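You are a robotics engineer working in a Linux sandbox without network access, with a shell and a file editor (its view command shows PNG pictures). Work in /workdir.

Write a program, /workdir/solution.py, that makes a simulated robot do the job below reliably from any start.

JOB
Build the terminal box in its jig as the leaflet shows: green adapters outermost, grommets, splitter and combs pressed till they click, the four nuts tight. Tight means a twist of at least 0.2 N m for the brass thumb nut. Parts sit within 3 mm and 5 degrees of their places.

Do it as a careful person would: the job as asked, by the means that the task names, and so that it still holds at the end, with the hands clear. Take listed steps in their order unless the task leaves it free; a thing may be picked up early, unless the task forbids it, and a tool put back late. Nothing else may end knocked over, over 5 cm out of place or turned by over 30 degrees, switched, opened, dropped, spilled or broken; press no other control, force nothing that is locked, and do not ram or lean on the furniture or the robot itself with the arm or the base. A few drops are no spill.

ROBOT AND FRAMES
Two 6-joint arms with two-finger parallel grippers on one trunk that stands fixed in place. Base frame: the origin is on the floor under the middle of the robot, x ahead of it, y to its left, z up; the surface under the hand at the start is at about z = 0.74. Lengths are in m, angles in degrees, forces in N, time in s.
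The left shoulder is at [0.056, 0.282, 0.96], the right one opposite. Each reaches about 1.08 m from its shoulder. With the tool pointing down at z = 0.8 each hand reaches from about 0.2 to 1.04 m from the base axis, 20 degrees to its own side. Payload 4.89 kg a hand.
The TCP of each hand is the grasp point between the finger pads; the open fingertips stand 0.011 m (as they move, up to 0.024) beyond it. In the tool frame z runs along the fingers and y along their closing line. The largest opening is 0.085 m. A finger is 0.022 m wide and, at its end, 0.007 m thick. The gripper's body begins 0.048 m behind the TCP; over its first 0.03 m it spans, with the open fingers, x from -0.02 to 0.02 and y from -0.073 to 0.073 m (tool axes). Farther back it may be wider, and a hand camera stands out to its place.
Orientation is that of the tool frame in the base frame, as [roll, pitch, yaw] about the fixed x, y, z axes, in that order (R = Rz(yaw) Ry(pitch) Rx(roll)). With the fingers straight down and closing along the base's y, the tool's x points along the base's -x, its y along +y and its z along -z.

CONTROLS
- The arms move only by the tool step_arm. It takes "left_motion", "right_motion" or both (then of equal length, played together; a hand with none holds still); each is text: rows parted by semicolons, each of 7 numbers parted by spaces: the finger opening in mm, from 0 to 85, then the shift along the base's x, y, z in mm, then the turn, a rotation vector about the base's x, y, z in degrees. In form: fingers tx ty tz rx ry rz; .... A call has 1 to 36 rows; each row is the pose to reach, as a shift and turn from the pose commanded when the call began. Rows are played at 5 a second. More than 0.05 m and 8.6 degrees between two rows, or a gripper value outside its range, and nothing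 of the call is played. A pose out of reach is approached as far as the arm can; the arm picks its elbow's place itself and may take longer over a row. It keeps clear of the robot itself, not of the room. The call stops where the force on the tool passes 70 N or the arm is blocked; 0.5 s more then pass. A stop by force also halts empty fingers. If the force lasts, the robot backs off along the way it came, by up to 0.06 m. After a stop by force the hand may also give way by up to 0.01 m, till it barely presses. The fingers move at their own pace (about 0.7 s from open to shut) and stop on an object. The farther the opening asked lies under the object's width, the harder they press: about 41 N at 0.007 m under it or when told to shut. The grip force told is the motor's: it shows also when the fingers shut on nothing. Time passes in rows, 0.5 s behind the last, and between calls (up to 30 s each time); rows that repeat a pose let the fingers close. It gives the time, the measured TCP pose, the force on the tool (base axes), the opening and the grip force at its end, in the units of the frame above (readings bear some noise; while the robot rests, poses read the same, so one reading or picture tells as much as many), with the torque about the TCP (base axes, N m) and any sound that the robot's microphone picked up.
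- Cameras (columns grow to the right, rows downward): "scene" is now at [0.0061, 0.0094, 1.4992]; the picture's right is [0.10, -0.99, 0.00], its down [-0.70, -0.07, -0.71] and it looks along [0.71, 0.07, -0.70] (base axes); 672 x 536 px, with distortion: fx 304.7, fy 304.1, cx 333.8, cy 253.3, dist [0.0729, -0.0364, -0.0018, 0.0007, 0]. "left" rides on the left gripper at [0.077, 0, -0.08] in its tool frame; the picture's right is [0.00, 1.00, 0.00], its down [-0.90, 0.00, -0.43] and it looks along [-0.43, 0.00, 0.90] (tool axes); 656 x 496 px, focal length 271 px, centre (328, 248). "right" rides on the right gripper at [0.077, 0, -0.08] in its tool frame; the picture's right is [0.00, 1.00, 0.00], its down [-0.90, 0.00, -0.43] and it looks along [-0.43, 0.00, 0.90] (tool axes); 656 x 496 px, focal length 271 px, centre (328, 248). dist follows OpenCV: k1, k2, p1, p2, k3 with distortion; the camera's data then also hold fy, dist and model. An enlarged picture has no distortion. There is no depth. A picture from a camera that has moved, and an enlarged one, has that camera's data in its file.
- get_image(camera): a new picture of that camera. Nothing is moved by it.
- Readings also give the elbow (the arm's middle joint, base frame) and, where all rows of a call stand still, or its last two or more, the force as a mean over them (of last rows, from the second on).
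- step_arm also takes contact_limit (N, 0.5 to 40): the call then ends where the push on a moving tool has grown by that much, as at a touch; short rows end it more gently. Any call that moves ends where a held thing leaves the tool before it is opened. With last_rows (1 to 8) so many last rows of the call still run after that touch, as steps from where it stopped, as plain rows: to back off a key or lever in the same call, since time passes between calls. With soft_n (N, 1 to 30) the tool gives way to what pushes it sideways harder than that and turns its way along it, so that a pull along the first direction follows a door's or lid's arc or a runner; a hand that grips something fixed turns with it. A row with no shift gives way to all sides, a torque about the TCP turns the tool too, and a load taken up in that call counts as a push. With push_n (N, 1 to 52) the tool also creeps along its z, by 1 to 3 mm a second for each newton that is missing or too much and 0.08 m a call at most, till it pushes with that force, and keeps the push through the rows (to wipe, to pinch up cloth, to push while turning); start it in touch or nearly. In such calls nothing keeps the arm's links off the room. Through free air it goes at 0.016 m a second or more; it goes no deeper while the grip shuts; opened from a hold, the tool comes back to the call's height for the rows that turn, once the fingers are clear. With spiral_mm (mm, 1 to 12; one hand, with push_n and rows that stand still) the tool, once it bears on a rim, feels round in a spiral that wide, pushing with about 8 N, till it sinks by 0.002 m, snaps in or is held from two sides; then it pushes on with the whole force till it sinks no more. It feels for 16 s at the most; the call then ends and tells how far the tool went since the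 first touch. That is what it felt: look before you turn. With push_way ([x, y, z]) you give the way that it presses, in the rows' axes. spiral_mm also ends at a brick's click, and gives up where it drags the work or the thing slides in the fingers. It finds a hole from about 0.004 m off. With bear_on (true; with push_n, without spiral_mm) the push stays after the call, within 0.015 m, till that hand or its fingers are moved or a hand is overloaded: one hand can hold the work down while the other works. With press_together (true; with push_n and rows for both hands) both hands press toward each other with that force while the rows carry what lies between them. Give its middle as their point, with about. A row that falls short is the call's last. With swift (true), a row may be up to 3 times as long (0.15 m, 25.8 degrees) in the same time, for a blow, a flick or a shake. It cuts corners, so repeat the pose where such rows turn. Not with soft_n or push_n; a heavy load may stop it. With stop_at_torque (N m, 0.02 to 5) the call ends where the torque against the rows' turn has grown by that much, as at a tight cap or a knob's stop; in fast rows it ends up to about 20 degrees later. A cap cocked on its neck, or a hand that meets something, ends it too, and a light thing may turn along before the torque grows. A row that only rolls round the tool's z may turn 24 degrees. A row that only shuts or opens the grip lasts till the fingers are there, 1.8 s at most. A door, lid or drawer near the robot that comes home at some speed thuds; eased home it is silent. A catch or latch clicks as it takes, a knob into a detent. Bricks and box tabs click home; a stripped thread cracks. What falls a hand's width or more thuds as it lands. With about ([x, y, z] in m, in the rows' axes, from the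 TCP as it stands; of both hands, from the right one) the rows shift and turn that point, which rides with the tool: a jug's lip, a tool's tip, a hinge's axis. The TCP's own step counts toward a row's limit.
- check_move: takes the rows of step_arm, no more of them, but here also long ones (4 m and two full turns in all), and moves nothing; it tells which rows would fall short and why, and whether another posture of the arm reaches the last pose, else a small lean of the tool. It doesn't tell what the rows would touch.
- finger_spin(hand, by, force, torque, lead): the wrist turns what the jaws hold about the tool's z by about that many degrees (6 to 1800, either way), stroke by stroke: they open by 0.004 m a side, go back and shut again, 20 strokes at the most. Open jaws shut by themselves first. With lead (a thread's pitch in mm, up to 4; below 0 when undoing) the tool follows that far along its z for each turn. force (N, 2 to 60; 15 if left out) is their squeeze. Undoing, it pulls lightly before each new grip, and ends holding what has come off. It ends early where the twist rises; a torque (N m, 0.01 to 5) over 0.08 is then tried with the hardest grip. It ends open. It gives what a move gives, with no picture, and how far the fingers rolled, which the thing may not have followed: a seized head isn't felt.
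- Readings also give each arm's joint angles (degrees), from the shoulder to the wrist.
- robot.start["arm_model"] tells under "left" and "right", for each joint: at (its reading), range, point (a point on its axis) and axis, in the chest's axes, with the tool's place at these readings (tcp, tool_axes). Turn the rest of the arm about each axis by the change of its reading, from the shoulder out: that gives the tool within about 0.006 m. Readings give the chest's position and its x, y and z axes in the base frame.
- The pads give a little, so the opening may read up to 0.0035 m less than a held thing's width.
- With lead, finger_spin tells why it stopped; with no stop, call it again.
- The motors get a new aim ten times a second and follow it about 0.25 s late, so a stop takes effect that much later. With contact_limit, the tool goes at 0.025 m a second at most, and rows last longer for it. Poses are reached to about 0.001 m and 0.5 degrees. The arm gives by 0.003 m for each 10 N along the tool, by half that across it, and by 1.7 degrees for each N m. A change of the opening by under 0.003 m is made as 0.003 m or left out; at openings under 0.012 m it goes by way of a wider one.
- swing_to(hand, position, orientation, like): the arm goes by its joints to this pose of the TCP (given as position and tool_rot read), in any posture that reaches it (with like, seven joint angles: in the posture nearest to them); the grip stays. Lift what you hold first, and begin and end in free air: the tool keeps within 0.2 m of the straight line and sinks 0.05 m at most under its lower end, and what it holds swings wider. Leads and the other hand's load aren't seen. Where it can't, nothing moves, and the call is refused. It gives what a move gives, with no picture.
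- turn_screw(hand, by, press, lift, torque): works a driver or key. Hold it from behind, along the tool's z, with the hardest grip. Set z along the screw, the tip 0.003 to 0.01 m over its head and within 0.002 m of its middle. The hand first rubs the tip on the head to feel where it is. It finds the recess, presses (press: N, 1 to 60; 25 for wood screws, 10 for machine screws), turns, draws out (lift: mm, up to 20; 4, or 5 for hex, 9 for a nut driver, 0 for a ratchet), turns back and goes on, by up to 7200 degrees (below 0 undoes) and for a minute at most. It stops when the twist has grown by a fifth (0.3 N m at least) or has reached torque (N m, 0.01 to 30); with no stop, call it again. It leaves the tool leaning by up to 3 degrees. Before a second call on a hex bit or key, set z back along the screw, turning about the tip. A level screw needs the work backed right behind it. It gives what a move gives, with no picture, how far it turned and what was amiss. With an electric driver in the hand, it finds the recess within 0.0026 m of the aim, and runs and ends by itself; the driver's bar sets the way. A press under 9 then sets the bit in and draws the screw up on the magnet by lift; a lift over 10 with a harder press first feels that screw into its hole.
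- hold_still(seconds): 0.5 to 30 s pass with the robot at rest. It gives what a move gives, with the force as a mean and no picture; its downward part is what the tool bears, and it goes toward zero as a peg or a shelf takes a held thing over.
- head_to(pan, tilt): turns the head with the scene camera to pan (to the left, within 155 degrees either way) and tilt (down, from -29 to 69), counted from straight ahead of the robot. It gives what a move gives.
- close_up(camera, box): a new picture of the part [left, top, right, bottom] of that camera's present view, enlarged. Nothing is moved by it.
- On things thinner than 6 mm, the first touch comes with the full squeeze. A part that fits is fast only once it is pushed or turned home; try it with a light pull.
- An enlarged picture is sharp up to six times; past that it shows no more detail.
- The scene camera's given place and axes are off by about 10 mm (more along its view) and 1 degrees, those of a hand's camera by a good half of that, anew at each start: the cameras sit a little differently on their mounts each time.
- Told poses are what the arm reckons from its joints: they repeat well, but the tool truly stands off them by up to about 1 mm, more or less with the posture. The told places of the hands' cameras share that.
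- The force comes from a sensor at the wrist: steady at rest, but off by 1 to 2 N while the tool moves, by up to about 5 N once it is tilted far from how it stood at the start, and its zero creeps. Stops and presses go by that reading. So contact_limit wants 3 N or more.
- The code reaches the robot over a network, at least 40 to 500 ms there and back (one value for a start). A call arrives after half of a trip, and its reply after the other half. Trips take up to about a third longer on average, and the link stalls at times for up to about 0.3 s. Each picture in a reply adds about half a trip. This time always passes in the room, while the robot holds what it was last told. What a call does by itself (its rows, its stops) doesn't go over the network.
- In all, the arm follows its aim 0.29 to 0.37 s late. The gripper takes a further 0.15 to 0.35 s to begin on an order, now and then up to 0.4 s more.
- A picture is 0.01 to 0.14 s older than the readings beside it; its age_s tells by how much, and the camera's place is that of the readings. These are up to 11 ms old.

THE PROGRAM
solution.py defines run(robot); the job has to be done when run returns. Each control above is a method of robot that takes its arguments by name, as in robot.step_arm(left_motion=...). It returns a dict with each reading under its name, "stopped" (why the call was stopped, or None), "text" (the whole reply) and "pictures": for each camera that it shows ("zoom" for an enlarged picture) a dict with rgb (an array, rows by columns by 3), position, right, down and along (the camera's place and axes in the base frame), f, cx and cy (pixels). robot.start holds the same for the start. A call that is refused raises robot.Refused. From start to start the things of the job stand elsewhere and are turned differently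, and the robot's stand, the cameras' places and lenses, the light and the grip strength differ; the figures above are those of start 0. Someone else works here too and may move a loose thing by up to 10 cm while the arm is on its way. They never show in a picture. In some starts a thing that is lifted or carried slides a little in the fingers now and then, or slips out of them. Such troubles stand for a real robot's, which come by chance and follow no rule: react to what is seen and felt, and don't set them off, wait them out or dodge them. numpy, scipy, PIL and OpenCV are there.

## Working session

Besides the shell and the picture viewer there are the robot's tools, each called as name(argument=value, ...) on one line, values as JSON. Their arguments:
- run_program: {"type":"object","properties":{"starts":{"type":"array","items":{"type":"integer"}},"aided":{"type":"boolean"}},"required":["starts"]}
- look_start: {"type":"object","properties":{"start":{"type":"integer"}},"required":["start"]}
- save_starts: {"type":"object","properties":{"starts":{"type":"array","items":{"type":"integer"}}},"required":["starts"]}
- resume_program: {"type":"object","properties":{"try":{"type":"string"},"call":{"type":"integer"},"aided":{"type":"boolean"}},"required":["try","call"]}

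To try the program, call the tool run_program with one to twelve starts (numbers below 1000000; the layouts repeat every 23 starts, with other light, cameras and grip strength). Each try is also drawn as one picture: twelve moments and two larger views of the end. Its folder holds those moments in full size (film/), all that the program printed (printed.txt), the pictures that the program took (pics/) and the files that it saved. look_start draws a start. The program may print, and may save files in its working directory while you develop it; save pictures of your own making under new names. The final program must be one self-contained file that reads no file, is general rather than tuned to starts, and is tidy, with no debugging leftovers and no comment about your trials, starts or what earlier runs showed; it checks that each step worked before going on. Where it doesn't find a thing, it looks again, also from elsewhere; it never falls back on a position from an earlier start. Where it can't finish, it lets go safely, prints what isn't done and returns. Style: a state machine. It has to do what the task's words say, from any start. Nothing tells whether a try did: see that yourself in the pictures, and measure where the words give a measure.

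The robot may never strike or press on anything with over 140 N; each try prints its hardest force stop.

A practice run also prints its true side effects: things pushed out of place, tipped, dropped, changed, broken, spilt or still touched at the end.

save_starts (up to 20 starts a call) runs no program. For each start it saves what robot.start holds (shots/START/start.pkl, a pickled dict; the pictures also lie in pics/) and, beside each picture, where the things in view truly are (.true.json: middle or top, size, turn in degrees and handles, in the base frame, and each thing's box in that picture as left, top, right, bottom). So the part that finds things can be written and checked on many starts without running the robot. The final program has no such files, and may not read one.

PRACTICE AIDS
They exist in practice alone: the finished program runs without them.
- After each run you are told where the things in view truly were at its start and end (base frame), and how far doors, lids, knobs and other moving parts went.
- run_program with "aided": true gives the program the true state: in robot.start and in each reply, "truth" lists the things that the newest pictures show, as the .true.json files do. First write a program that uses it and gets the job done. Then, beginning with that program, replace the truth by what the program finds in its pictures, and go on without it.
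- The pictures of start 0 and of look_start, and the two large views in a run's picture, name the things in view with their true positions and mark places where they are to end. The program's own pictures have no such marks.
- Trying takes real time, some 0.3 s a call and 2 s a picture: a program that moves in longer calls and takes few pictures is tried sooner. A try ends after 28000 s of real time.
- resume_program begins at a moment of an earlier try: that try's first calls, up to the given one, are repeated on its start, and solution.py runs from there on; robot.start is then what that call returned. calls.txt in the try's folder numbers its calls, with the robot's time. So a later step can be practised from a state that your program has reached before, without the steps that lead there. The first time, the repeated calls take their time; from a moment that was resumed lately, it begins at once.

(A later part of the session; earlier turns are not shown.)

```bash
cd /workdir && cat src/30_arm.py src/40_bench.py
```

```text
# ---------------------------------------------------------------------------------------------------------------------
# The arms
# ---------------------------------------------------------------------------------------------------------------------

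DOWN = np.diag([-1.0, 1.0, -1.0, 1.0])
MOUNT = shift(0.077, 0, -0.08) @ turn("y", -25.5) @ turn("z", 90)
CARRY_HEIGHT = 0.085
FULL_STRETCH = 0.814
Posture = namedtuple("Posture", "stretch roll joints")


class Mishap(Exception):
    """A step didn't go as it should."""


class Dropped(Mishap):
    """The held part has left the fingers."""


def tool_pose(position, yaw=0.0, lean=(0.0, 0.0)):
    """The tool pointing down, turned by yaw and then tipped by a level rotation vector, both in degrees."""
    return shift(*position) @ nudge([0, 0, 0, *lean, 0]) @ turn("z", yaw) @ DOWN


def yaw_and_lean(pose):
    axis = np.cross(-UP, pose[:3, 2])
    lean = unit(axis[:2]) * tilt(pose @ DOWN)
    return heading(nudge([0, 0, 0, *-lean, 0]) @ pose @ DOWN), lean


def raised(pose, height):
    return shift(0, 0, height) @ pose


class Link:
    """Passes calls on to the robot, and keeps its newest readings and what it has heard."""

    def __init__(self, robot):
        self.robot, self.readings, self.heard = robot, robot.start, ""

    def call(self, control, **arguments):
        try:
            reply = getattr(self.robot, control)(**arguments)
        except self.robot.Refused as refusal:
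            raise Mishap(f"{control} was refused: {refusal}") from refusal
        if "left_position" in reply:
            self.readings = reply
            self.heard += reply["text"]
        return reply


class Arm:
    def __init__(self, link, side):
        self.link, self.side = link, side
        self.outward = 1 if side == "left" else -1
        self.shoulder = np.array([0.06, 0.42 * self.outward, 0.96])
        self.home = tool_pose([0.55, 0.5 * self.outward, 1.05])
        self.mount, self.lens, self.table_colour, self.asked = MOUNT, None, None, 85.0

    def reading(self, name):
        return self.link.readings[f"{self.side}_{name}"]

    @property
    def tool(self):
        pose = shift(*self.reading("position"))
        pose[:3, :3] = Rotation.from_euler("xyz", self.reading("tool_rot"), degrees=True).as_matrix()
        return pose

    @property
    def opening(self):
        return self.reading("opening") / MM

    def posture(self, pose):
        """How far the elbow is stretched and the wrist rolled at this pose, and where the wrist's joints are."""
        (xx, yx, zx, px), (xy, yy, zy, py), (xz, yz, zz, pz) = pose[:3].tolist()
        wrist = np.array([px - 0.242 * zx, py - 0.242 * zy, pz - 0.242 * zz])
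        x, y = wrist[0] - self.shoulder[0], wrist[1] - self.shoulder[1]
        angle = math.atan2(y, x) + self.outward * math.asin(min(1.0, 0.134 / math.hypot(x, y)))
        c, s = math.cos(angle), math.sin(angle)
        ahead = np.array([-zz * c, -zz * s, zx * c + zy * s]) / math.hypot(zz, zx * c + zy * s)
        bend = wrist - 0.1 * ahead
        forearm = bend + 0.134 * self.outward * np.array([-s, c, 0.0])
        roll = math.degrees(math.atan2(ahead @ (yx, yy, yz), -ahead @ (xx, xy, xz)))
        return Posture(math.dist(forearm, self.shoulder), roll, (wrist, bend, forearm))

    def reaches(self, pose):
        posture = self.posture(pose)
        return 0.3 < posture.stretch < FULL_STRETCH - 0.002 and abs(posture.roll) < 168

    def eased(self, pose):
        """The pose, leaning outward by as much as the arm needs to reach it."""
        x, y = unit((pose[:3, 3] - self.shoulder)[:2])
        for _ in range(60):
            if self.posture(pose).stretch > FULL_STRETCH:
                pose = about(pose[:3, 3], nudge([0, 0, 0, 0.2 * y, -0.2 * x, 0])) @ pose
        return pose

    def play(self, poses, **options):
        """Plays the poses as rows. They count from the measured pose, which takes out the arm's standing error."""
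        start = self.tool
        rows = []
        for pose in poses:
            rotation = Rotation.from_matrix(pose[:3, :3] @ start[:3, :3].T).as_rotvec(degrees=True)
            rows.append(" ".join(f"{value:.3f}" for value in (self.asked, *(pose[:3, 3] - start[:3, 3]) / MM, *rotation)))
        return self.link.call("step_arm", **{f"{self.side}_motion": "; ".join(rows)}, **options)

    def line(self, start, end, stride):
        """Poses from start to end, at most a stride apart, along which the wrist rolls within its range."""
        (yaw0, lean0), (yaw1, lean1) = yaw_and_lean(start), yaw_and_lean(end)
        rolled = self.posture(start).roll - self.posture(end).roll
        swing = rolled + wrap(yaw1 - yaw0 - rolled)
        way = end[:3, 3] - start[:3, 3]
        count = math.ceil(max(np.linalg.norm(way) / stride, (abs(swing) + np.linalg.norm(lean1 - lean0)) / 7.0, 0.1))
        return [tool_pose(start[:3, 3] + way * k / count, yaw0 + swing * k / count, lean0 + (lean1 - lean0) * k / count)
                for k in range(1, count + 1)]

    def move(self, *stations, stride=0.035):
        """Goes through free air by way of the stations, and checks that it has come to the last."""
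        poses = []
        for station in stations:
            poses += self.line(poses[-1] if poses else self.tool, station, stride)
        poses = [self.eased(pose) for pose in poses + poses[-1:]]
        for first in range(0, len(poses), 36):
            self.play_freely(poses[first:first + 36])
        for allowed in (1.0, 3.0):
            error = difference(self.tool, poses[-1])
            if np.linalg.norm(error[:3]) < allowed and np.linalg.norm(error[3:]) < allowed / 2:
                return
            self.play_freely(self.line(self.tool, poses[-1], stride) + poses[-1:])
        if np.linalg.norm(difference(self.tool, poses[-1])[:3]) > 3:
            raise Mishap(f"the {self.side} arm fell short")

    def play_freely(self, poses):
        self.check(self.play(poses))

    def check(self, reply, touch=False):
        stopped = reply["stopped"]
        if stopped and not touch:
            raise Mishap(f"the {self.side} arm was stopped: {stopped}")

    def fingers(self, opening):
        self.asked = float(np.clip(opening, 0, 85))
        self.play([self.tool] * 2)

    def travel(self, goal, walls=(), load=None):
        """Rises clear of everything on the table, goes over to above the goal, off the walls, and comes down to it."""
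        def corners(pose):
            points = carry(pose, hand_shape(round(self.asked)).corners)
            return np.vstack([points, carry(pose @ load[1], load[0].corners)]) if load else points

        def high(pose):
            return raised(pose, max(0.0, TABLE + CARRY_HEIGHT - corners(pose)[:, 2].min()))

        def clear(pose):
            for shape, wall in walls:
                x, y, z = carry(inverse(wall), corners(pose)).T
                near = (np.abs(x) < shape.high[0] + 0.04) & (z < shape.high[2] + 0.02)
                pose = shift(*-wall[:3, 1] * np.max(y[near] + 0.015, initial=0.0)) @ pose
            return high(pose)

        start, end = high(self.tool), high(goal)
        self.move(start, *[clear(pose) for pose in self.line(start, end, 0.035)[:-1]], end, goal)

    def lower(self, goal, limit):
        """Goes slowly toward the goal till the push has grown by the limit; tells how far short of it the tool stands."""
        self.check(self.play(self.line(self.tool, raised(goal, -0.0005), 0.002), contact_limit=limit), touch=True)
        return self.tool[2, 3] - goal[2, 3]

    def push(self, force, seconds, **options):
        self.check(self.play([self.tool] * round(5 * seconds), push_n=force, **options), touch=True)

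    def rise(self, height):
        """Goes straight up by at least this height, also from a pose in which the arm presses on something."""
        give = 0.0005 * max(0.0, self.reading("force")[2])
        self.play_freely(self.line(self.tool, raised(self.tool, height + give), 0.008))

    def viewpoint(self, point, distance, roll=0.0):
        """A pose from which the camera looks down on the point, leaning out only as far as the arm needs to."""
        away = unit((point - self.shoulder)[:2])
        for lean in range(0, 55, 5):
            pose = tool_pose([0, 0, 0], math.degrees(math.atan2(away[1], away[0])) - roll, (lean * away[1], -lean * away[0]))
            pose[:3, 3] = point - carry(pose, MOUNT[:3, 3] + distance * unit(np.array([-0.25, 0, 1])))
            if self.reaches(pose):
                return pose
        return None

    def look(self, point=None, radius=None):
        """A picture; with a point and a radius, an enlarged one of the ball around that point."""
        if point is None:
            self.lens = Picture(self.link.call("get_image", camera=self.side)["pictures"][self.side], self.tool, self.opening)
            return self.lens
        seen, size = carry(inverse(self.tool @ self.mount), point), self.lens.size
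        half = size * np.clip(self.lens.focal * radius * np.linalg.norm(seen) / seen[2] ** 2 / size[1], 1 / 12, 1 / 2)
        middle = np.clip(self.lens.pixels(seen), half, size - half)
        box = [round(value) for value in (*middle - half, *middle + half)]
        return Picture(self.link.call("close_up", camera=self.side, box=box)["pictures"]["zoom"], self.tool, self.opening)


# ---------------------------------------------------------------------------------------------------------------------
# What is known of the table, and the choice of grips and places
# ---------------------------------------------------------------------------------------------------------------------

# An arm takes a thing with the tool at grip, in the thing's frame, and brings it to goal: its seat, if final.
Plan = namedtuple("Plan", "arm thing grip width opening goal final")
LEAFLET = Shape([block(-235, 235, 0, 120, 0, 330)], spacing=40)
RELEASE = 3.5


def gripping(tip, angle, lean, width):
    """The tool's pose with its fingertips at tip, closing along the heading angle and leaning about that line."""
    return shift(*tip) @ turn("z", angle - 90) @ turn("y", lean) @ DOWN @ shift(0, 0, -fingertip(width) * MM)


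def corner_drop(lean):
    """How far the corner of a leaning pad hangs under the middle of its tip."""
    return (6.5 * math.sin(math.radians(abs(lean))) + 4.5 * (1 - math.cos(math.radians(lean)))) * MM


def level_axes(thing):
    """The thing's level axes, each with its heading and the thing's size along it in mm."""
    size = (thing.kind.shape.high - thing.kind.shape.low) / MM
    return [(axis, math.degrees(math.atan2(axis[1], axis[0])), width)
            for axis, width in zip(thing.pose[:3, :3].T, size) if abs(axis[2]) < 0.5 and width < 70]


class Bench:
    """The housing's pose, what is built into it, the leaflet, the outline of the table's top, and the loose things."""

    def __init__(self):
        self.housing, self.built, self.leaflet, self.top, self.loose = None, [], [], np.zeros((0, 2)), []

    def fixtures(self):
        built = [(shape, self.housing @ seat) for shape, seat in self.built]
        return [(HOUSING, self.housing), (JIG, self.housing)] + built + self.leaflet

    def obstacles(self, but=None):
        return self.fixtures() + [(thing.kind.shape, thing.pose) for thing in self.loose if thing is not but]

    def screens(self, arm, picture, others=()):
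        """What may hide things in a picture, as shapes with their poses in the camera's frame."""
        back = inverse(picture.tool @ arm.mount)
        hand = (finger_shape(round(picture.opening)), inverse(arm.mount))
        return [hand] + [(shape, back @ pose) for shape, pose in [*self.fixtures(), *others]]

    def overview(self, arm, picture, load=()):
        return Overview(picture, picture.tool @ arm.mount, arm.table_colour, self.screens(arm, picture, load))

    def find_leaflet(self, views):
        """Takes the longest straight run of foot points in these views for the leaflet's lower edge."""
        x, y = np.vstack([self.overview(arm, picture).foot_points(self.housing) for arm, picture in views]).T
        lines = itertools.product(np.arange(0.18, 0.34, 0.003), np.arange(-0.2, 0.2, 0.01))
        on_line = max((np.abs(y - offset - slope * x) < 0.004 for offset, slope in lines), key=np.sum)
        if len(np.unique(x[on_line])) > 15:
            slope, offset = np.polyfit(x[on_line], y[on_line], 1)
            middle = (x[on_line].min() + x[on_line].max()) / 2
            foot = shift(middle, offset + slope * middle - 0.004) @ turn("z", math.degrees(math.atan(slope)))
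            self.leaflet = [(LEAFLET, self.housing @ foot)]

    def notice(self, arm, picture, kinds, any_rest=False, load=()):
        """Brings the list of loose things up to date with a picture."""
        overview = self.overview(arm, picture, load)
        rim = on_plane(picture, overview.camera, overview.rim, TABLE)[:, :2]
        self.top = cv2.convexHull(np.vstack([self.top, rim]).astype(np.float32))[:, 0]
        self.loose = [thing for thing in self.loose if not overview.is_gone(thing)]
        for thing, whole in overview.things(kinds, self.loose, any_rest):
            known = [other for other in self.loose if np.linalg.norm(other.middle - thing.middle) < 0.015
                     or clearance(thing.kind.shape, thing.pose, [(other.kind.shape, other.pose)]) < 0]
            if thing.score > 0.5 and np.linalg.norm(thing.middle[:2]) < 1.25 and (whole or not known):
                thing.score *= 1.0 if whole else 0.7
                self.loose = [other for other in self.loose if other not in known] + [thing]

    def room(self, arm, tool, opening, obstacles):
        """The free gap round the hand at this pose, in mm; negative where the arm can't be there."""
        if not arm.reaches(tool):
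            return -1.0
        hand = hand_shape(round(opening))
        wrist = np.array(arm.posture(tool).joints)
        if lowest(hand, tool) < TABLE + 0.001 or wrist[:, 2].min() < TABLE + 0.11:
            return -1.0
        if tilt(tool @ DOWN) > 20 and any(other.gaps(carry(inverse(pose), wrist)).min() < 0.075 for other, pose in obstacles):
            return -1.0
        return clearance(hand, tool, obstacles, 0.008) / MM

    def approach(self, arm, thing, tool, width, spare=0.0):
        """The opening with which the hand can come down round the thing, or None, and the gap that is left then."""
        for margin, least in ((12, 3.0), (7, 1.2)):
            opening = min(width + spare + margin, 85)
            room = self.room(arm, tool, opening, self.obstacles(thing))
            if room > least:
                return opening, room - 12 + margin
        return None, 0.0

    def seating(self, arms, thing, step):
        """The best plan that takes the thing straight to its seat, or None. The tool leans only to reach a far seat."""
        kind, best = thing.kind, (-math.inf, None)
        goals = [self.housing @ step.seat @ turn("z", angle) for angle in kind.yaws]
        far = not any(arm.reaches(tool_pose(goals[0][:3, 3] + 0.03 * UP)) for arm in arms)
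        choices = itertools.product(arms, enumerate(kind.pinches), kind.yaws if kind.round else (0, 180), (0, 1.5, 3, 5) if far else (0,))
        for arm, (rank, pinch), yaw, lean in choices if thing.upright else ():
            grip = gripping(np.array(pinch[:3]) * MM + UP * corner_drop(lean), pinch.heading + yaw, lean, pinch.width)
            opening, room = self.approach(arm, thing, thing.pose @ grip, pinch.width)
            for goal in goals if opening else ():
                rolls = [abs(arm.posture(pose @ grip).roll) for pose in (thing.pose, goal)]
                merit = min(room, 6) - sum(rolls) / 100 - rank - 3 * lean - 3 * (arm is not arms[0])
                if merit + 3 > best[0]:
                    seat_room = self.room(arm, goal @ grip, pinch.width + RELEASE, self.fixtures())
                    if seat_room > -0.2 and merit + min(seat_room, 3) > best[0]:
                        best = (merit + min(seat_room, 3), Plan(arm, thing, grip, pinch.width, opening, goal, True))
        return best[1]

    def shifting_grips(self, thing):
        """Grips that move the thing as it lies, the plainest first: the tool, the width, and the opening to spare."""
        if thing.upright:
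            pinches = [(carry(thing.pose, np.array(pinch[:3]) * MM), heading(thing.pose) + pinch.heading, pinch.width)
                       for pinch in sorted(thing.kind.pinches, key=lambda pinch: pinch.z)]
        else:
            pinches = [(np.r_[thing.middle[:2], TABLE + 0.002], angle, width) for _, angle, width in level_axes(thing)]
        for skew, lean in itertools.product((0, 10, 20), (0, 10, 20, 30, 40, 50)):
            turns = range(0, 360, 30) if thing.kind.round and thing.upright else (0, 180)
            for (tip, angle, width), yaw, a, b in itertools.product(pinches, turns, {skew, -skew}, {lean, -lean}):
                spare = width * (1 / math.cos(math.radians(a)) - 1) + 22 * math.tan(math.radians(skew))
                tool = gripping(tip + UP * corner_drop(b), angle + yaw + a, b, width)
                yield tool, width, spare, about(tip, turn("z", a)) @ thing.pose, np.eye(4)

    def tipping_grips(self, thing):
        """Grips that lean by half a right angle, so that the thing can be set down a quarter turn nearer to upright."""
        for (axis, angle, width), sign, yaw in itertools.product(level_axes(thing), BOTH, (0, 180)):
            quarter = nudge([0, 0, 0, *(90 * sign * unit(axis * [1, 1, 0]))])
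            after = (quarter @ thing.pose)[2, 2]
            if (abs(after) if thing.kind.reversible else after) > thing.pose[2, 2] + 0.5:
                falling = quarter[:3, :3].T @ -UP
                edge = (carry(thing.pose, thing.kind.shape.corners) - thing.middle) @ falling
                inset = corner_drop(45) + 0.0015
                tip = np.r_[thing.middle[:2], TABLE + inset] + falling * (edge.max() - inset)
                tools = [gripping(tip, angle + yaw, lean, width) for lean in (45, -45)]
                yield max(tools, key=lambda tool: tool[:3, 2] @ falling), width, 0.0, thing.pose, quarter

    def inside(self, points):
        """How far each point lies from the table's edge."""
        return np.array([cv2.pointPolygonTest(self.top, (float(x), float(y)), True) for x, y, *_ in points])

    def spots(self, arm, thing):
        """Free places on the table within the arm's easy reach, from the nearest to the farthest."""
        steps = np.arange(-0.5, 0.51, 0.025)
        grid = level(thing.middle[:2] + np.array(list(itertools.product(steps, steps))), TABLE + 0.003)
        girth = np.sort(thing.kind.shape.high - thing.kind.shape.low)[1] / 2
        grid = grid[np.linalg.norm((grid - arm.shoulder)[:, :2], axis=1) < 0.86 + min(girth, 0.04)]
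        grid = grid[self.inside(grid) > girth + 0.03]
        for shape, pose in self.obstacles(thing):
            grid = grid[shape.gaps(carry(inverse(pose), grid)).min(1) > girth + 0.02]
        return grid[np.argsort(np.linalg.norm(grid - thing.middle, axis=1))][:120, :2]

    def stagings(self, arms, thing, grips):
        """Plans that set the thing down on a free place with one of these grips."""
        kind, others, picks = thing.kind, self.obstacles(thing), []
        for (tool, width, spare, held, quarter), arm in itertools.product(grips, arms):
            opening = self.approach(arm, thing, tool, width, spare)[0] if len(picks) < 8 else None
            if opening:
                lying = quarter @ held
                lying = shift(*-carry(lying, kind.shape.middle)[:2], TABLE - lowest(kind.shape, lying)) @ lying
                picks.append((arm, inverse(held) @ tool, width, opening, held, lying))
        for spot, yaw in itertools.product(self.spots(arms[0], thing) if picks else [], (0, 30, -30, 60, -60, 90, -90, 180)):
            for arm, grip, width, opening, held, lying in picks:
                goal = shift(*spot) @ turn("z", yaw) @ lying
                if (arm.reaches(goal @ grip)
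                        and clearance(kind.shape, goal, others) > 0.02 and self.inside(carry(goal, kind.shape.corners[::4])).min() > 0.025
                        and self.room(arm, goal @ grip, opening, others) > 4):
                    yield Plan(arm, Thing(kind, held), grip, width, opening, goal, False)
                    break

    def staging(self, arms, thing, grips, is_better):
        """The first plan of these that leaves the thing better placed, or None."""
        plans = itertools.islice(self.stagings(arms, thing, grips), 200)
        return next((plan for plan in plans if is_better(self.standing(thing.kind, plan.goal))), None)

    @staticmethod
    def standing(kind, pose):
        """A thing at this pose; one that is the same either way up is taken to be the right way up."""
        flipped = kind.reversible and pose[2, 2] < -0.5
        return Thing(kind, pose @ about(kind.shape.middle, turn("x", 180)) if flipped else pose)

    def plan(self, arms, thing, step):
        """The next move with this thing: to its seat, else tipped upright, else to a better place."""
        everything = self.loose
        self.loose = [other for other in everything if other is not thing]

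        def seatable(placed):
            return self.seating(arms, placed, step) is not None

        def tippable(placed):
            return any(self.approach(arm, placed, tool, width)[1] > 5 for tool, width, *_ in self.tipping_grips(placed) for arm in arms[:1])

        try:
            if thing.upright:
                return self.seating(arms, thing, step) or self.staging(arms, thing, self.shifting_grips(thing), seatable)
            return (self.staging(arms, thing, self.tipping_grips(thing), lambda placed: not placed.upright or seatable(placed))
                    or self.staging(arms, thing, self.shifting_grips(thing), tippable))
        finally:
            self.loose = everything
```

```bash
cd /workdir && cat src/45_measuring.py src/50_job.py
```

```text
# ---------------------------------------------------------------------------------------------------------------------
# Measuring the housing, the cameras and the parts
# ---------------------------------------------------------------------------------------------------------------------

HOUSING_OUTLINE = Shape([solid / MM for solid in HOUSING.solids[:8] + HOUSING.solids[-4:] + JIG.solids], spacing=50)


def world_sight(arm, picture, shape, pose, screens):
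    """A sight of a shape that the six numbers shift along the base's axes and turn about its own middle."""
    back, middle = inverse(picture.tool @ arm.mount), carry(pose, shape.middle)
    return Sight(picture, shape, lambda x: back @ about(middle, nudge(x)) @ pose, screens)


def moved(shape, pose, x):
    return about(carry(pose, shape.middle), nudge(x)) @ pose


def spot_housing(arm, picture):
    """The likeliest pose of the housing in a picture of the whole table, with the share of its edges that were found."""
    hand = [(finger_shape(round(picture.opening)), inverse(arm.mount))]
    overview, best = Overview(picture, picture.tool @ arm.mount, arm.table_colour, hand), (0.0, None)
    for patch, shares in overview.patches(narrowest=80):
        overlap, pose = patch.best_match(HOUSING_OUTLINE, np.eye(4), TABLE, range(0, 180, 10))
        for yaw in (0, 180) if overlap > 0.55 and shares["pale"] > 0.4 else ():
            guess = pose @ turn("z", yaw)
            found = fit([world_sight(arm, picture, HOUSING, guess, hand)], [10, 10, 6, 1, 1, 4], (12, 6, 3, 1.5))
            if found.support * overlap > best[0] and found.seen > 1000:
                pose_found = moved(HOUSING, guess, found.x)
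                best = (found.support * overlap, shift(*pose_found[:2, 3], TABLE) @ turn("z", heading(pose_found)))
    return best


def fit_mount(pictures, guess):
    """The camera's place on the hand and the housing's pose, from pictures of the housing that also show the fingers."""
    def housing_at(x):
        return shift(*guess[:2, 3], TABLE) @ turn("z", heading(guess)) @ nudge([*x[6:9], 0, 0, x[9]])

    hand = [(finger_shape(round(pictures[0].opening)), inverse(MOUNT))]
    fingers = Shape(pads(pictures[0].opening), spacing=1.0)
    sights = [Sight(picture, fingers, lambda x: inverse(MOUNT @ nudge(x[:6]))) for picture in pictures]
    spread = [4, 4, 6, 0.7, 0.7, 0.7, 10, 10, 0.7, 2]
    starts = [np.r_[a, b, c, np.zeros(7)] for a, b, c in itertools.product((-4, 0, 4), (-4, 0, 4), (-5, 5))]
    x = max((fit(sights[:1], spread, (3, 1.5, 0.7), start) for start in starts), key=lambda one: one.support).x
    sights += [Sight(picture, HOUSING, lambda x, tool=picture.tool: inverse(tool @ MOUNT @ nudge(x[:6])) @ housing_at(x), hand)
               for picture in pictures]
    starts = [x + np.r_[np.zeros(6), a, b, 0, 0] for a, b in ((0, 0), (6, 0), (-6, 0), (0, 6), (0, -6))]
    x = max((fit(sights, spread, (6, 3, 1.5), start) for start in starts), key=lambda one: one.support).x
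    found = fit(sights, spread, (1.5, 1, 0.5, 0.5), x)
    return MOUNT @ nudge(found.x[:6]), housing_at(found.x), found.support


def fit_loose(bench, arm, thing, pictures, guesses):
    """The pose, near one of the guesses, of a thing on the table, and the share of its edges found in the last picture."""
    shape = thing.kind.shape
    others = [(other.kind.shape, other.pose) for other in bench.loose
              if other is not thing and np.linalg.norm(other.middle - thing.middle) < other.kind.shape.radius + 0.1]
    screens = [bench.screens(arm, picture, others) for picture in pictures]
    fits = []
    for guess in guesses:
        sights = [world_sight(arm, picture, shape, guess, hiding) for picture, hiding in zip(pictures, screens)]
        spread = [4, 4, 0.3, 0, 0, 0 if thing.kind.round and abs(guess[2, 2]) > 0.9 else 6]
        fits.append((fit(sights, spread, (3, 2, 1, 0.5) if len(pictures) == 1 else (1.5, 1, 0.5)), guess))
    most = max(found.evidence for found, _ in fits)
    found, guess = next(one for one in fits if one[0].evidence > most - 5)
    return moved(shape, guess, found.x), found.supports[-1]


def likely_poses(thing):
    """The thing's pose and its rivals; those of a small thing also turned by quarters, which its outline hardly shows."""
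    turns = (0, 180, 90, 270) if thing.kind.shape.radius < 0.04 else (0,)
    return [about(carry(pose, thing.kind.shape.middle), turn("z", angle)) @ pose for pose in [thing.pose, *thing.rivals] for angle in turns]


def fit_held(arm, picture, shape, held):
    """The pose of a held part in the tool's frame, and the share of its edges that were found.

    One picture tells little of depth, so the part is taken to be as deep as it was gripped unless it has clearly slid.
    """
    screens = [(finger_shape(round(picture.opening)), inverse(arm.mount))]
    sight = Sight(picture, shape, lambda x: inverse(arm.mount) @ nudge(x) @ held, screens)
    firm = fit([sight], [0.7, 0.4, 0.1, 0.5, 0.3, 0.5], (1.5, 1, 0.5))
    loose = fit([sight], [3, 0.5, 3, 1.5, 6, 1.5], (4, 2, 1, 0.5))
    found = loose if abs(firm.x[0]) > 0.8 or loose.support > firm.support + 0.12 else firm
    return nudge(found.x) @ held, found.support


def fit_seated(bench, arm, picture, shape, seat):
    """How a built-in part lies against its seat, as six numbers, and the share of its edges that were found."""
    sight = world_sight(arm, picture, shape, seat, bench.screens(arm, picture))
    found = fit([sight], [0.5, 0.5, 3, 1, 1, 1], (3, 2, 1, 0.5))
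    return found.x, found.support


def fit_housing(bench, arm, picture, load):
    """The housing's pose as this arm sees it from here, and the share of its edges that were found."""
    screens = bench.screens(arm, picture, load)
    sight = world_sight(arm, picture, HOUSING, bench.housing, [screen for screen in screens if screen[0] is not HOUSING])
    found = fit([sight], [0.7, 0.7, 0.5, 0, 0, 0.1], (1.5, 1, 0.5))
    return moved(HOUSING, bench.housing, found.x), found.support


# ---------------------------------------------------------------------------------------------------------------------
# The job, as a state machine
# ---------------------------------------------------------------------------------------------------------------------

State = enum.Enum("State", "SURVEY CALIBRATE NEXT SEARCH AIM PICK STAGE INSERT PRESS THREAD CHECK TIGHTEN RECOVER LEAVE END")
SURE = 0.35
TORQUE = 0.3
SLACK = {None: 0.0015, "press": 0.0026, "thread": 0.0075}
SURVEY_VIEWS = [("left", 0.79, 0.45), ("right", 0.79, -0.1), ("left", 0.79, 0.15), ("right", 0.75, -0.3), ("left", 0.72, 0.65)]


class Job:
    def __init__(self, robot):
        self.link, self.bench = Link(robot), Bench()
        self.left, self.right = self.arms = [Arm(self.link, side) for side in ("left", "right")]
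        self.arm, self.steps, self.surveyed = self.left, list(STEPS), []
        self.plan = self.held = None
        self.tries, self.housings, self.slack = 0, {}, [step for step in STEPS if step.finish == "thread"]

    @property
    def step(self):
        return self.steps[0]

    @property
    def kinds(self):
        return list(dict.fromkeys(step.kind for step in self.steps))

    def run(self):
        state = State.SURVEY
        while state is not State.END:
            try:
                state = getattr(self, state.name.lower())()
            except Mishap as mishap:
                print(f"{state.name}: {mishap}")
                state = State.END if state is State.LEAVE else State.RECOVER

    def use(self, arm):
        """Sends the other arm out of the way."""
        if arm is not self.arm:
            self.go(self.arm.home)
        self.arm, self.bench.housing = arm, self.housings.get(arm, self.bench.housing)
        return arm

    def preferred(self):
        return sorted(self.arms, key=lambda arm: arm is not self.arm)

    def go(self, goal):
        self.arm.travel(goal, self.bench.leaflet, None if self.held is None else (self.step.kind.shape, self.held))

    def survey(self):
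        best = (0.0, None)
        for number, (side, x, y) in enumerate(SURVEY_VIEWS):
            arm = self.use(getattr(self, side))
            self.go(tool_pose([x, y, 1.16]))
            picture = arm.look()
            arm.table_colour = table_colour(picture)
            self.surveyed.append((arm, picture))
            best = max(best, spot_housing(arm, picture), key=lambda one: one[0])
            if number and best[0] > 0.3:
                self.bench.housing = best[1]
                return State.CALIBRATE
        print("The housing wasn't found.")
        return State.LEAVE

    def calibrate(self):
        for arm in (self.right, self.left):
            self.use(arm)
            pictures = []
            for roll in (0, 95, -95):
                self.go(arm.viewpoint(self.bench.housing[:3, 3], 0.25, roll))
                pictures.append(arm.look())
            arm.mount, self.bench.housing, support = fit_mount(pictures, self.bench.housing)
            self.housings[arm] = self.bench.housing
            self.surveyed += [(arm, picture) for picture in pictures]
        self.bench.find_leaflet(self.surveyed)
        for arm, picture in self.surveyed:
            self.bench.notice(arm, picture, self.kinds)
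        return State.NEXT

    def next(self):
        if not self.steps:
            return State.TIGHTEN if self.slack else State.LEAVE
        self.tries += 1
        if self.tries > 10:
            return State.LEAVE
        things = [thing for thing in self.bench.loose if thing.kind is self.step.kind]
        for thing in sorted(things, key=lambda one: (not one.upright, one.score < 0.6, np.linalg.norm(one.middle - self.arm.tool[:3, 3]))):
            self.plan = self.bench.plan(self.arms, thing, self.step)
            if self.plan:
                return State.AIM
        return State.SEARCH

    def search(self):
        for side, x, y in SURVEY_VIEWS:
            arm = self.use(getattr(self, side))
            arm.asked = 85
            self.go(tool_pose([x, y, 1.1]))
            self.bench.notice(arm, arm.look(), self.kinds, any_rest=True)
            if any(thing.kind is self.step.kind for thing in self.bench.loose):
                break
        return State.NEXT

    def aim(self):
        """Looks at the thing from above, measures it, and plans again from what that shows."""
        arm, kind, expected = self.use(self.plan.arm), self.step.kind, self.plan.thing.middle
        arm.asked = 85
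        self.go(arm.viewpoint(expected, 0.17 + 0.6 * kind.shape.radius, arm.posture(self.plan.thing.pose @ self.plan.grip).roll))
        self.bench.notice(arm, arm.look(), self.kinds, any_rest=True)
        things = [thing for thing in self.bench.loose if thing.kind is kind and np.linalg.norm(thing.middle - expected) < 0.03]
        if not things:
            return State.NEXT
        self.thing = thing = things[0]
        self.overhead = arm.look(thing.middle, kind.shape.radius + 0.008)
        pose, support = fit_loose(self.bench, arm, thing, [self.overhead], likely_poses(thing))
        if support < SURE:
            thing.score = 0.5
            return State.NEXT
        thing.pose = self.bench.standing(kind, pose).pose
        self.plan = self.bench.plan(self.preferred(), thing, self.step)
        return State.PICK if self.plan and self.plan.arm is arm else State.NEXT

    def pick(self):
        plan, arm, thing, shape = self.plan, self.arm, self.thing, self.step.kind.shape
        grasp = plan.thing.pose @ plan.grip
        above = max(0.012, carry(thing.pose, shape.corners)[:, 2].max() + 0.006 - lowest(hand_shape(round(plan.opening)), grasp))
        arm.asked = plan.opening
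        self.go(raised(grasp, above))
        near = arm.look(thing.middle, shape.radius + 0.008)
        pose, support = fit_loose(self.bench, arm, thing, [self.overhead, near], [thing.pose])
        if support < SURE:
            raise Mishap(f"the {thing.kind.name} isn't where it was")
        grasp = pose @ inverse(thing.pose) @ grasp
        thing.pose = pose
        arm.move(raised(grasp, above))
        if arm.lower(raised(grasp, 0.0005), 6) > 0.002:
            raise Mishap(f"the fingers met something on their way to the {thing.kind.name}")
        arm.move(grasp)
        arm.fingers(plan.width - 8)
        if not plan.width - 4 < arm.opening < plan.width + 2:
            raise Mishap(f"the {thing.kind.name} isn't between the fingers")
        error = difference(arm.tool, grasp)
        self.held = nudge(-error * [1, 0, 1, 0, 1, 0]) @ inverse(plan.grip)
        self.bench.loose.remove(thing)
        arm.rise(0.015)
        return State.INSERT if plan.final else State.STAGE

    def look_at_load(self):
        arm, shape = self.arm, self.step.kind.shape
        picture = arm.look(carry(arm.tool @ self.held, shape.middle), shape.radius + 0.005)
        self.held, support = fit_held(arm, picture, shape, self.held)

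    def stage(self):
        plan, arm, kind = self.plan, self.arm, self.step.kind
        self.go(raised(plan.goal, 0.012) @ inverse(self.held))
        self.look_at_load()
        down = plan.goal @ inverse(self.held)
        arm.move(raised(down, 0.006))
        arm.lower(raised(down, -0.001), 4)
        arm.fingers(plan.opening)
        self.held = None
        self.bench.loose.append(self.bench.standing(kind, plan.goal))
        arm.rise(0.04)
        return State.NEXT

    def insert(self):
        plan, arm, step, shape = self.plan, self.arm, self.step, self.step.kind.shape
        depth = step.entry - step.seat[2, 3]
        self.go(raised(plan.goal, depth + 0.008) @ inverse(self.held))
        self.look_at_load()
        housing, support = fit_housing(self.bench, arm, arm.look(), [(shape, arm.tool @ self.held)])
        self.seat = housing @ inverse(self.bench.housing) @ plan.goal
        seated = self.seat @ inverse(self.held)
        arm.move(raised(seated, depth + 0.002))
        self.link.heard = ""
        slack = SLACK[step.finish]
        self.short = arm.lower(seated, 8)
        if self.short > slack:
            arm.push(12, 3, **(dict(spiral_mm=2.5) if self.short > depth - 0.003 else {}))
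            self.short = arm.tool[2, 3] - seated[2, 3]
        if self.short > slack:
            raise Mishap(f"the {step.kind.name} doesn't go in")
        arm.fingers(plan.width + RELEASE)
        self.held = None
        if step.finish == "thread":
            return State.THREAD
        arm.rise(shape.high[2] + 0.005)
        return State.PRESS if step.finish == "press" else State.CHECK

    def press(self):
        arm, shape = self.arm, self.step.kind.shape
        top = gripping(carry(self.seat, [0, 0, shape.high[2]]), heading(arm.tool @ DOWN) + 90, 0, 0)
        arm.fingers(0)
        arm.move(raised(top, self.short + 0.004))
        self.short = arm.lower(top, 5)
        for force in (20, 35, 52) if self.short < 0.005 else ():
            arm.push(force, 2)
            if "snap" in self.link.heard:
                break
        arm.rise(0.02)
        return State.CHECK

    def spin(self, by, **options):
        reply = self.link.call("finger_spin", hand=self.arm.side, by=by, force=20, lead=1, **options)
        self.arm.asked = self.arm.opening
        return reply["fingers rolled"], reply["stopped"]

    def thread(self):
        """Runs the nut down, but not onto the cover: a single tight nut would lever its far side off the studs."""
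        self.arm.fingers(self.plan.opening)
        self.arm.move(raised(self.seat @ self.plan.grip, 0.004), stride=0.01)
        left = 1440
        while left > 60:
            rolled, stopped = self.spin(left)
            left -= rolled
            if stopped or not rolled:
                break
        self.arm.rise(0.02)
        return State.CHECK

    def tighten(self):
        """Tightens the next nut. As that shifts the cover, a nut that has turned far is tried again after the others."""
        step = self.slack[0]
        nut = Thing(step.kind, self.bench.housing @ step.seat)
        plan = self.bench.seating(self.preferred(), nut, step)
        arm = self.use(plan.arm)
        grasp = self.bench.housing @ step.seat @ inverse(nut.pose) @ plan.thing.pose @ plan.grip
        arm.asked = plan.opening
        self.go(raised(grasp, 0.02))
        if arm.lower(raised(grasp, 0.001), 6) > 0.002:
            raise Mishap("the fingers met something on their way to a nut")
        turned, stopped = 0.0, None
        while not stopped and turned < 2500:
            rolled, stopped = self.spin(900, torque=TORQUE)
            turned += max(rolled, 100 * (not stopped))
        arm.rise(0.02)
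        self.slack = self.slack[1:] + [step] * (turned > 60)
        return State.NEXT

    def check(self):
        arm, shape = self.arm, self.step.kind.shape
        arm.asked = 85
        self.go(arm.viewpoint(carry(self.seat, shape.middle), 0.17 + 0.6 * shape.radius, arm.posture(arm.tool).roll))
        off, support = fit_seated(self.bench, arm, arm.look(carry(self.seat, shape.middle), shape.radius + 0.008), shape, self.seat)
        if self.step.finish != "thread":
            self.bench.built.append((shape, self.step.seat))
        self.steps.pop(0)
        self.tries = 0
        return State.NEXT

    def recover(self):
        if self.held is not None:
            return State.LEAVE
        self.arm.rise(0.03)
        return State.NEXT

    def leave(self):
        self.arm.fingers(min(85, self.arm.opening + 8))
        self.held = None
        self.go(self.arm.home)
        for step in self.steps:
            print(f"Not done: {step.kind.name}")
        return State.END


def run(robot):
    Job(robot).run()
```

```bash
cd /workdir && cat dev/hooks.py dev/sum.py dev/ed.py dev/common.py dev/show.py dev/t_plan.py; ls runs
```

```text
# ---- development hooks (not part of the final program) ----
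import pickle as _pickle
import time as _time
import traceback as _tb


class _Spy:
    def __init__(self, robot):
        self._r, self.start, self.Refused, self.log, self.n = robot, robot.start, robot.Refused, [], 0
        self.last = robot.start

    def __getattr__(self, name):
        def call(**k):
            r = getattr(self._r, name)(**k)
            self.n += 1
            if "left_position" in r:
                self.last = r
            e = dict(n=self.n, call=name, args=k, reply={a: b for a, b in r.items() if a != "pictures"},
                     where=[f.name for f in _tb.extract_stack()[:-1]][-6:],
                     state={a: b for a, b in self.last.items() if a.startswith(("left_", "right_"))})
            for c, p in (r.get("pictures") or {}).items():
                e["pic"] = {a: b for a, b in p.items() if a != "rgb"}
            self.log.append(e)
            if "left_position" in r and (r.get("stopped") or name == "finger_spin" or "push_n" in k or "sound" in r["text"] or "heard" in r["text"]):
                h = k.get("hand") or ("left" if "left_motion" in k else "right")
                extra = [l for l in r["text"].split("\n") if not l.startswith(("left", "right", "chest", "head ", "clock"))]
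                note("   ", name, [a for a in k if "motion" not in a], "z %.1f" % (r[h + "_position"][2] * 1000 - 740), "F", r[h + "_force"], "op %.1f" % (r[h + "_opening"] * 1000), " ".join(extra).split("; the commanded")[0].replace("the force on the tool changed by as much as was asked", "touch")[:400])
            return r
        return call


_run = run
_spy = None
_notes = []
_trace = open("trace.txt", "w")


def note(*a):
    print("[%d]" % (_spy.n if _spy else 0), *[np.round(v, 2) if isinstance(v, (float, np.ndarray)) else v for v in a], file=_trace, flush=True)


_fit = fit
_loose = []


def fit(sights, spread, reaches=(4, 2, 1, 0.5), start=None):
    r = _fit(sights, spread, reaches, start)
    who = _tb.extract_stack()[-2].name
    if who == "fit_loose" and len(sights) == 1:
        _loose.append((r.evidence, r.support))
    elif who not in ("spot_housing", "<genexpr>"):
        note("    ", who, r.x.round(1), "sup", r.supports if len(sights) > 1 else "%.2f" % r.support, int(r.seen))
    _notes.append(dict(n=_spy.n, who=who, x=r.x, support=r.support, pts=[(s.picture.n, s.project(r.x).astype(np.float32)) for s in sights]))
    return r


_init = Picture.__init__


def _pinit(self, *a):
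    _init(self, *a)
    self.n = _spy.n


Picture.__init__ = _pinit


def _wrap(name):
    f = getattr(Job, name)

    def g(self):
        t = _time.process_time()
        if name not in ("next",):
            note(name.upper(), self.step.kind.name if self.steps else "", self.arm.side, "t=%.0f" % _spy.last.get("clock", 0))
        try:
            _notes.append(dict(n=_spy.n, who="state", name=name, housing=self.bench.housing, mounts=[a.mount for a in self.arms], colours=[a.table_colour for a in self.arms], top=self.bench.top,
                               loose=[(t.kind.name, t.pose, t.score) for t in self.bench.loose], left=len(self.steps), held=self.held))
            return f(self)
        except Mishap as m:
            note("MISHAP", m)
            raise
        finally:
            p = self.plan
            if _loose:
                note("    sup", *["%d(%d)" % (e, 100 * v) for e, v in sorted({(round(e), round(v, 1)): (e, v) for e, v in _loose}.values(), reverse=True)[:4]])
                _loose.clear()
            if name in ("next", "aim") and p:
                T = p.thing.pose @ p.grip
                note("    plan", p.arm.side, "final" if p.final else "stage", p.thing.middle[:2] * 1000, "->", p.goal[:2, 3] * 1000, "tilt %d roll %d->%d w %.1f op %.1f" % (tilt(T @ DOWN), p.arm.posture(T).roll, p.arm.posture(p.goal @ p.grip).roll, p.width, p.opening), "cpu %.1f" % (_time.process_time() - t))
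            if name == "calibrate":
                note("    things", " ".join("%s%d" % (t.kind.name[:3], t.score * 100) for t in self.bench.loose), self.bench.housing[:3, 3] * 1000, heading(self.bench.housing), [difference(l[1], self.bench.housing) for l in self.bench.leaflet])
            if name in ("insert", "press"):
                note("    short %.2f" % (getattr(self, "short", 0) * 1000), [e["reply"][self.arm.side + "_force"] for e in _spy.log if "contact_limit" in e["args"]][-1])
    setattr(Job, name, g)


if 'ALLKINDS':
    _all = list(STEPS)
    Job.kinds = property(lambda self: list(dict.fromkeys(s.kind for s in _all if s.kind.name not in {t.kind.name for t in STEPS} - {t.kind.name for t in self.steps})))

for _s in State:
    if hasattr(Job, _s.name.lower()):
        _wrap(_s.name.lower())


def run(robot):
    global _spy
    np.set_printoptions(suppress=True, linewidth=200, precision=2)
    _spy = _Spy(robot)
    try:
        _run(_spy)
    finally:
        _pickle.dump(dict(log=_spy.log, notes=_notes, truth=robot.start.get("truth")), open("log.pkl", "wb"))
# sum.py RUN... : one line a step, with only the telling numbers
import sys,glob,re
for r in sys.argv[1:]:
  for d in sorted(glob.glob(f'/workdir/runs/{r}*')):
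    print('==',d.split('/')[-1]); line=''
    for l in open(d+'/trace.txt'):
        n,rest=l.rstrip().split(' ',1); w=rest.split()
        if not w: continue
        if w[0]=='AIM': line+=' A'
        elif w[0] in('SEARCH','RECOVER','STAGE','LEAVE'): line+=' '+w[0][:3]+(n if w[0]!='STAGE' else '')
        elif w[0]=='TIGHTEN': line+=' T'
        elif w[0]=='MISHAP': line+=' !!'+n+' '.join(w[1:])[:90]+'!!'
        elif w[0]=='CHECK': kind=' '.join(w[1:-2])[:9]+' '+w[-2][0]
        elif w[0]=='sup': line+=w[1]
        elif w[0]=='short': line+=' sh'+w[1][:-1]
        elif w[0]=='fit_loose': line+=' p'+re.findall(r'0\.(\d+)\s*\]',rest)[-1].ljust(2,'0') if re.findall(r'0\.(\d+)\s*\]',rest) else ' p0'
        elif w[0] in('fit_held','fit_housing','fit_seated'):
            x=[float(v) for v in rest[rest.index('[')+1:rest.index(']')].split()]; s=float(w[-2]) if w[-3]=='sup' else 0
            if w[0]=='fit_held':
                line+=' h%d'%(s*100)+('(%.1f %.1f %.0f)'%(x[0],x[2],x[4]) if abs(x[0])>1.2 or abs(x[2])>2 or abs(x[4])>3 else '')
            elif w[0]=='fit_housing': line+=' H%d'%(s*100)+('(%.1f %.1f %.1f)'%tuple(x[:3]) if max(map(abs,x))>.8 else '')
            else: print(n,kind,line,'= %d z%.1f'%(s*100,x[2])+(' xy%.1f,%.1f'%(x[0],x[1]) if max(abs(x[0]),abs(x[1]))>1 else '')+(' tilt%.0f'%max(abs(x[3]),abs(x[4])) if max(abs(x[3]),abs(x[4]))>1.5 else '')); line=''
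        elif w[0]=='finger_spin': line+=' %s%s'%(rest.split('rolled: ')[1].split('.')[0],'!' if 'stopped' in rest else '')
        elif w[0]=='step_arm':
            if 'spiral' in rest: line+=' SPIRAL'
            elif 'push_n' in rest: line+=' P'
            if 'heard' in rest: line+='<'+rest.split('heard: ')[1][:12]+'>'
    print('  ',line)
def sub(f,a,b,new):
    s=open(f).read(); i=s.index(a); j=s.index(b,i) if b else len(s); open(f,'w').write(s[:i]+new+s[j:])
def rep(f,a,b):
    s=open(f).read(); assert a in s,a; open(f,'w').write(s.replace(a,b))
GEO,MOD,KIN,VIS,FIN,ARM,BEN,MEA,JOB=['/workdir/src/'+n+'.py' for n in '10_geometry 15_models 17_kinds 20_vision 25_finding 30_arm 40_bench 45_measuring 50_job'.split()]
HOOK='/workdir/dev/hooks.py'
import pickle,glob,sys
for f in sorted(glob.glob('/workdir/src/*.py')): exec(compile(open(f).read(),f,'exec'))
np.set_printoptions(suppress=True,linewidth=200,precision=3)
N=np.eye(4); N[:3,:3]=np.array([[0,-0.90255,-0.43058],[1,0,0],[0,-0.43058,0.90255]]); N[:3,3]=[0.077,0,-0.08]
def camT(p):
    R=np.c_[p['right'],p['down'],p['along']]; u,s,vt=np.linalg.svd(R); T=np.eye(4); T[:3,:3]=u@vt; T[:3,3]=p['position']; return T
def load(path):
    L=pickle.load(open(path,'rb')); out=[]
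    for l in L:
        p=Picture(l['pic'],l['tool'],l['opening']); p.cam=camT(l['pic']); p.tag=l['tag']; p.hand=l['hand']; out.append(p)
    return out
def draw(sights,x,scale=2):
    im=cv2.resize(sights[0].picture.rgb[:,:,::-1],None,fx=scale,fy=scale,interpolation=cv2.INTER_CUBIC)
    for s in sights:
        s.choose(x)
        for u,v in (s.project(x)+0.5)*scale-0.5: cv2.circle(im,(int(u*16),int(v*16)),14,(255,0,255),-1,cv2.LINE_AA,4)
    return im
def mont(ims,cols,out='/workdir/v/a.png'):
    h=max(i.shape[0] for i in ims); w=max(i.shape[1] for i in ims); rows=(len(ims)+cols-1)//cols
    M=np.zeros((rows*h,cols*w,3),np.uint8)
    for k,i in enumerate(ims): M[k//cols*h:k//cols*h+i.shape[0],k%cols*w:k%cols*w+i.shape[1]]=i
    cv2.imwrite(out,M)
def ortho(p,Tco,z,x0,x1,y0,y1,res):
    """x to the right, y up; mm in the object's frame"""
    K=np.array([[p.focal,0,p.centre[0]],[0,p.focal,p.centre[1]],[0,0,1]])
    A=np.array([[res,0,x0],[0,-res,y1],[0,0,z],[0,0,1000]])/1000
    return cv2.warpPerspective(p.rgb[:,:,::-1],K@(Tco@A)[:3],(int((x1-x0)/res),int((y1-y0)/res)),flags=cv2.INTER_CUBIC|cv2.WARP_INVERSE_MAP,borderMode=cv2.BORDER_CONSTANT)
def grid(im,x0,x1,y0,y1,res,step=10):
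    im=im.copy(); o=im.copy()
    for x in np.arange(np.ceil(x0/step)*step,x1,step):
        u=int(round((x-x0)/res)); cv2.line(o,(u,0),(u,im.shape[0]),(0,0,255),1); cv2.putText(im,'%d'%x,(u+2,12),0,0.4,(0,0,200),1)
    for y in np.arange(np.ceil(y0/step)*step,y1,step):
        v=int(round((y1-y)/res)); cv2.line(o,(0,v),(im.shape[1],v),(0,0,255),1); cv2.putText(im,'%d'%y,(2,v-2),0,0.4,(0,0,200),1)
    return cv2.addWeighted(im,0.75,o,0.25,0)
def toolpose(s,h):
    T=np.eye(4); T[:3,:3]=Rotation.from_euler('xyz',s[h+'_tool_rot'],degrees=True).as_matrix(); T[:3,3]=s[h+'_position']; return T
def loadrun(d):
    """pictures of a run with the hooks' log"""
    D=pickle.load(open(d+'/log.pkl','rb'))
    files=[f for f in sorted(glob.glob(d+'/pics/*.png'),key=lambda f:int(f.split('/')[-1].split('_')[0])) if not f.split('/')[-1].startswith('000_')]
    es=[e for e in D['log'] if 'pic' in e]; out=[]
    assert len(es)==len(files),(len(es),len(files))
    for e,f in zip(es,files):
        h=e['args']['camera']
        if h=='scene': continue
        p=Picture(dict(e['pic'],rgb=cv2.imread(f)[:,:,::-1].copy()),toolpose(e['state'],h),e['state'][h+'_opening']*1000)
        p.hand=h;p.n=e['n'];p.truth=e['reply'].get('truth');p.file=f;p.where=e['where'];p.cam=camT(e['pic']); out.append(p)
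    return out
PAL=np.array([[200,150,110],[255,255,255],[0,0,0],[255,0,0],[0,200,0],[0,255,255],[0,140,255],[0,0,255]],np.uint8)
def tintview(p,table): return PAL[tint_map(p,table)]
# show.py RUN n1 n2 ... : pictures (by call number) with the last fit's points drawn
exec(open('/workdir/dev/common.py').read())
d=glob.glob('/workdir/runs/'+sys.argv[1]+'*')[0]; D=pickle.load(open(d+'/log.pkl','rb'))
files=[f for f in sorted(glob.glob(d+'/pics/*.png'),key=lambda f:int(f.split('/')[-1].split('_')[0])) if not f.split('/')[-1].startswith('000_')]
F=dict(zip([e['n'] for e in D['log'] if 'pic' in e],files)); ims=[]
args=sys.argv[2:]; sc=1.0; cols=2; raw=False; gam=1
for a in args:
    if a.startswith('s'): sc=float(a[1:]); continue
    if a.startswith('c'): cols=int(a[1:]); continue
    if a=="raw": raw=True; continue
    if a.startswith("g"): gam=float(a[1:]); continue
    n=min(F,key=lambda k:abs(k-int(a))); im=cv2.resize(cv2.imread(F[n]),None,fx=sc,fy=sc,interpolation=cv2.INTER_AREA)
    im=(255*(im/255.)**gam).astype(np.uint8)
    fits=[x for x in D['notes'] if 'pts' in x and any(k==n for k,_ in x['pts'])]
    if fits and not raw:
        last=[x for x in fits if x['n']==fits[-1]['n']]; b=max(last,key=lambda x:x['support']) if last[0]['who']!='fit_mount' else last[-1]
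        for k,pts in b['pts']:
            if k==n:
                for u,v in (pts+0.5)*sc-0.5: cv2.circle(im,(int(u*16),int(v*16)),12,(255,0,255),-1,cv2.LINE_AA,4)
    cv2.putText(im,str(n),(4,16),0,0.55,(0,0,255),2); ims.append(im)
mont(ims,cols)
exec(open('/workdir/dev/common.py').read())
import time,io,contextlib
rng=range(12) if len(sys.argv)<2 else [int(a) for a in sys.argv[1:]]
for s in rng:
    try: B,housing,top=pickle.load(open(f'dev/bench{s}.pkl','rb'))
    except FileNotFoundError:
        P=loadrun(f'runs/006_start{s}')[:2]; arms={h:Arm(None,h) for h in('left','right')}
        R=[]
        for p in P: arms[p.hand].table_colour=table_colour(p); R.append(spot_housing(arms[p.hand],p))

        b=Bench(); b.housing=max(R,key=lambda r:r[0])[1]
        for p in P: b.notice(arms[p.hand],p,list(KINDS.values()))
        B,housing,top=[(t.kind.name,t.pose,t.score) for t in b.loose],b.housing,b.top
        pickle.dump((B,housing,top),open(f'dev/bench{s}.pkl','wb'))
    b=Bench(); b.housing=housing; b.top=top; b.loose=[Thing(KINDS[n],p,sc) for n,p,sc in B]; arms=[Arm(None,h) for h in('left','right')]
    o=[]; worst=0; V=len(rng)==1
    for st in STEPS:
        w=st.kind.name[:3]+':'
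        for k in range(4):
            th=[t for t in b.loose if t.kind is st.kind]; pl=None; t0=time.process_time()
            for t in sorted(th,key=lambda t:(not t.upright,t.score<0.6)):
                pl=b.plan(arms,t,st)
                if pl: break
            worst=max(worst,time.process_time()-t0)
            if not pl: w+='NONE%d'%len(th); break
            b.loose.remove(t)
            w+=pl.arm.side[0].upper() if pl.final else pl.arm.side[0]+'%d/%d,'%(tilt(pl.thing.pose@pl.grip@DOWN),np.linalg.norm(carry(pl.goal,st.kind.shape.middle)-t.middle)*100)
            if pl.final: break
            b.loose.append(b.standing(st.kind,pl.goal))
        b.built.append((st.kind.shape,st.seat))
        if V: print(w,"%.1f"%(time.process_time()-t0))
        if not w.endswith(':L'): o.append(w)
    print(s,len(B),'%.1fs'%worst,' '.join(o),[t.kind.name for t in b.loose])
002_start0
003_start0
004_start0
005_start0
006_start0
006_start1
006_start10
006_start11
006_start2
006_start3
006_start4
006_start5
006_start6
006_start7
006_start8
006_start9
007_start0
008_start0
009_start0
010_start0
011_start1
011_start8
```

```bash
cd /workdir && python3 dev/sum.py runs/011_start1 runs/011_start8; ls runs/011_start1 | head; tail -30 runs/011_start8/trace.txt | cut -c1-220
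```

```text
calls.txt
film
film.png
log.pkl
pics
printed.txt
solution.py
trace.txt
[177] AIM blue adapter left t=371
[181]     sup 124(75) -100(17) -104(14) -107(15)
[181]     plan right stage [ 890.94 -301.95] -> [ 715.94 -151.95] tilt 0 roll -42->-29 w 18.0 op 30.0 cpu 0.0
[181] AIM blue adapter right t=381
[184]     sup 119(73) 118(73) -97(16) -108(15)
[184]     plan right stage [ 890.77 -301.63] -> [ 715.77 -151.63] tilt 0 roll -42->-29 w 18.0 op 30.0 cpu 0.0
[184] AIM blue adapter right t=384
[187]     sup 122(74) 120(73) -101(16) -104(16)
[187]     plan right stage [ 890.76 -301.67] -> [ 715.76 -151.67] tilt 0 roll -42->-29 w 18.0 op 30.0 cpu 0.0
[187] AIM blue adapter right t=388
[190]     sup 121(73) 118(73) -106(14) -110(15)
[190]     plan right stage [ 890.67 -301.95] -> [ 715.67 -151.95] tilt 0 roll -42->-29 w 18.0 op 30.0 cpu 0.0
[190] AIM blue adapter right t=392
[193]     sup 123(74) 120(74) -98(17) -98(17)
[193]     plan right stage [ 890.65 -301.81] -> [ 715.65 -151.81] tilt 0 roll -42->-29 w 18.0 op 30.0 cpu 0.0
[193] AIM blue adapter right t=395
[196]     sup 121(73) 117(73) -102(15) -107(15)
[196]     plan right stage [ 890.81 -301.78] -> [ 715.81 -151.78] tilt 0 roll -42->-29 w 18.0 op 30.0 cpu 0.0
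[196] AIM blue adapter right t=399
[199]     sup 124(74) 124(74) 120(73) -102(16)
[199]     plan right stage [ 890.78 -301.89] -> [ 715.78 -151.89] tilt 0 roll -42->-29 w 18.0 op 30.0 cpu 0.0
[199] AIM blue adapter right t=403
[202]     sup 123(74) 119(73) -103(16) -106(15)
[202]     plan right stage [ 890.79 -301.87] -> [ 715.79 -151.87] tilt 0 roll -42->-29 w 18.0 op 30.0 cpu 0.0
[202] AIM blue adapter right t=406
[205]     sup 126(75) 122(74) -102(16) -102(16)
[205]     plan right stage [ 890.66 -301.93] -> [ 715.66 -151.93] tilt 0 roll -42->-29 w 18.0 op 30.0 cpu 0.0
[205] AIM blue adapter right t=410
[208]     sup 123(74) 123(74) 119(73) -108(15)
[208] LEAVE blue adapter right t=414
```

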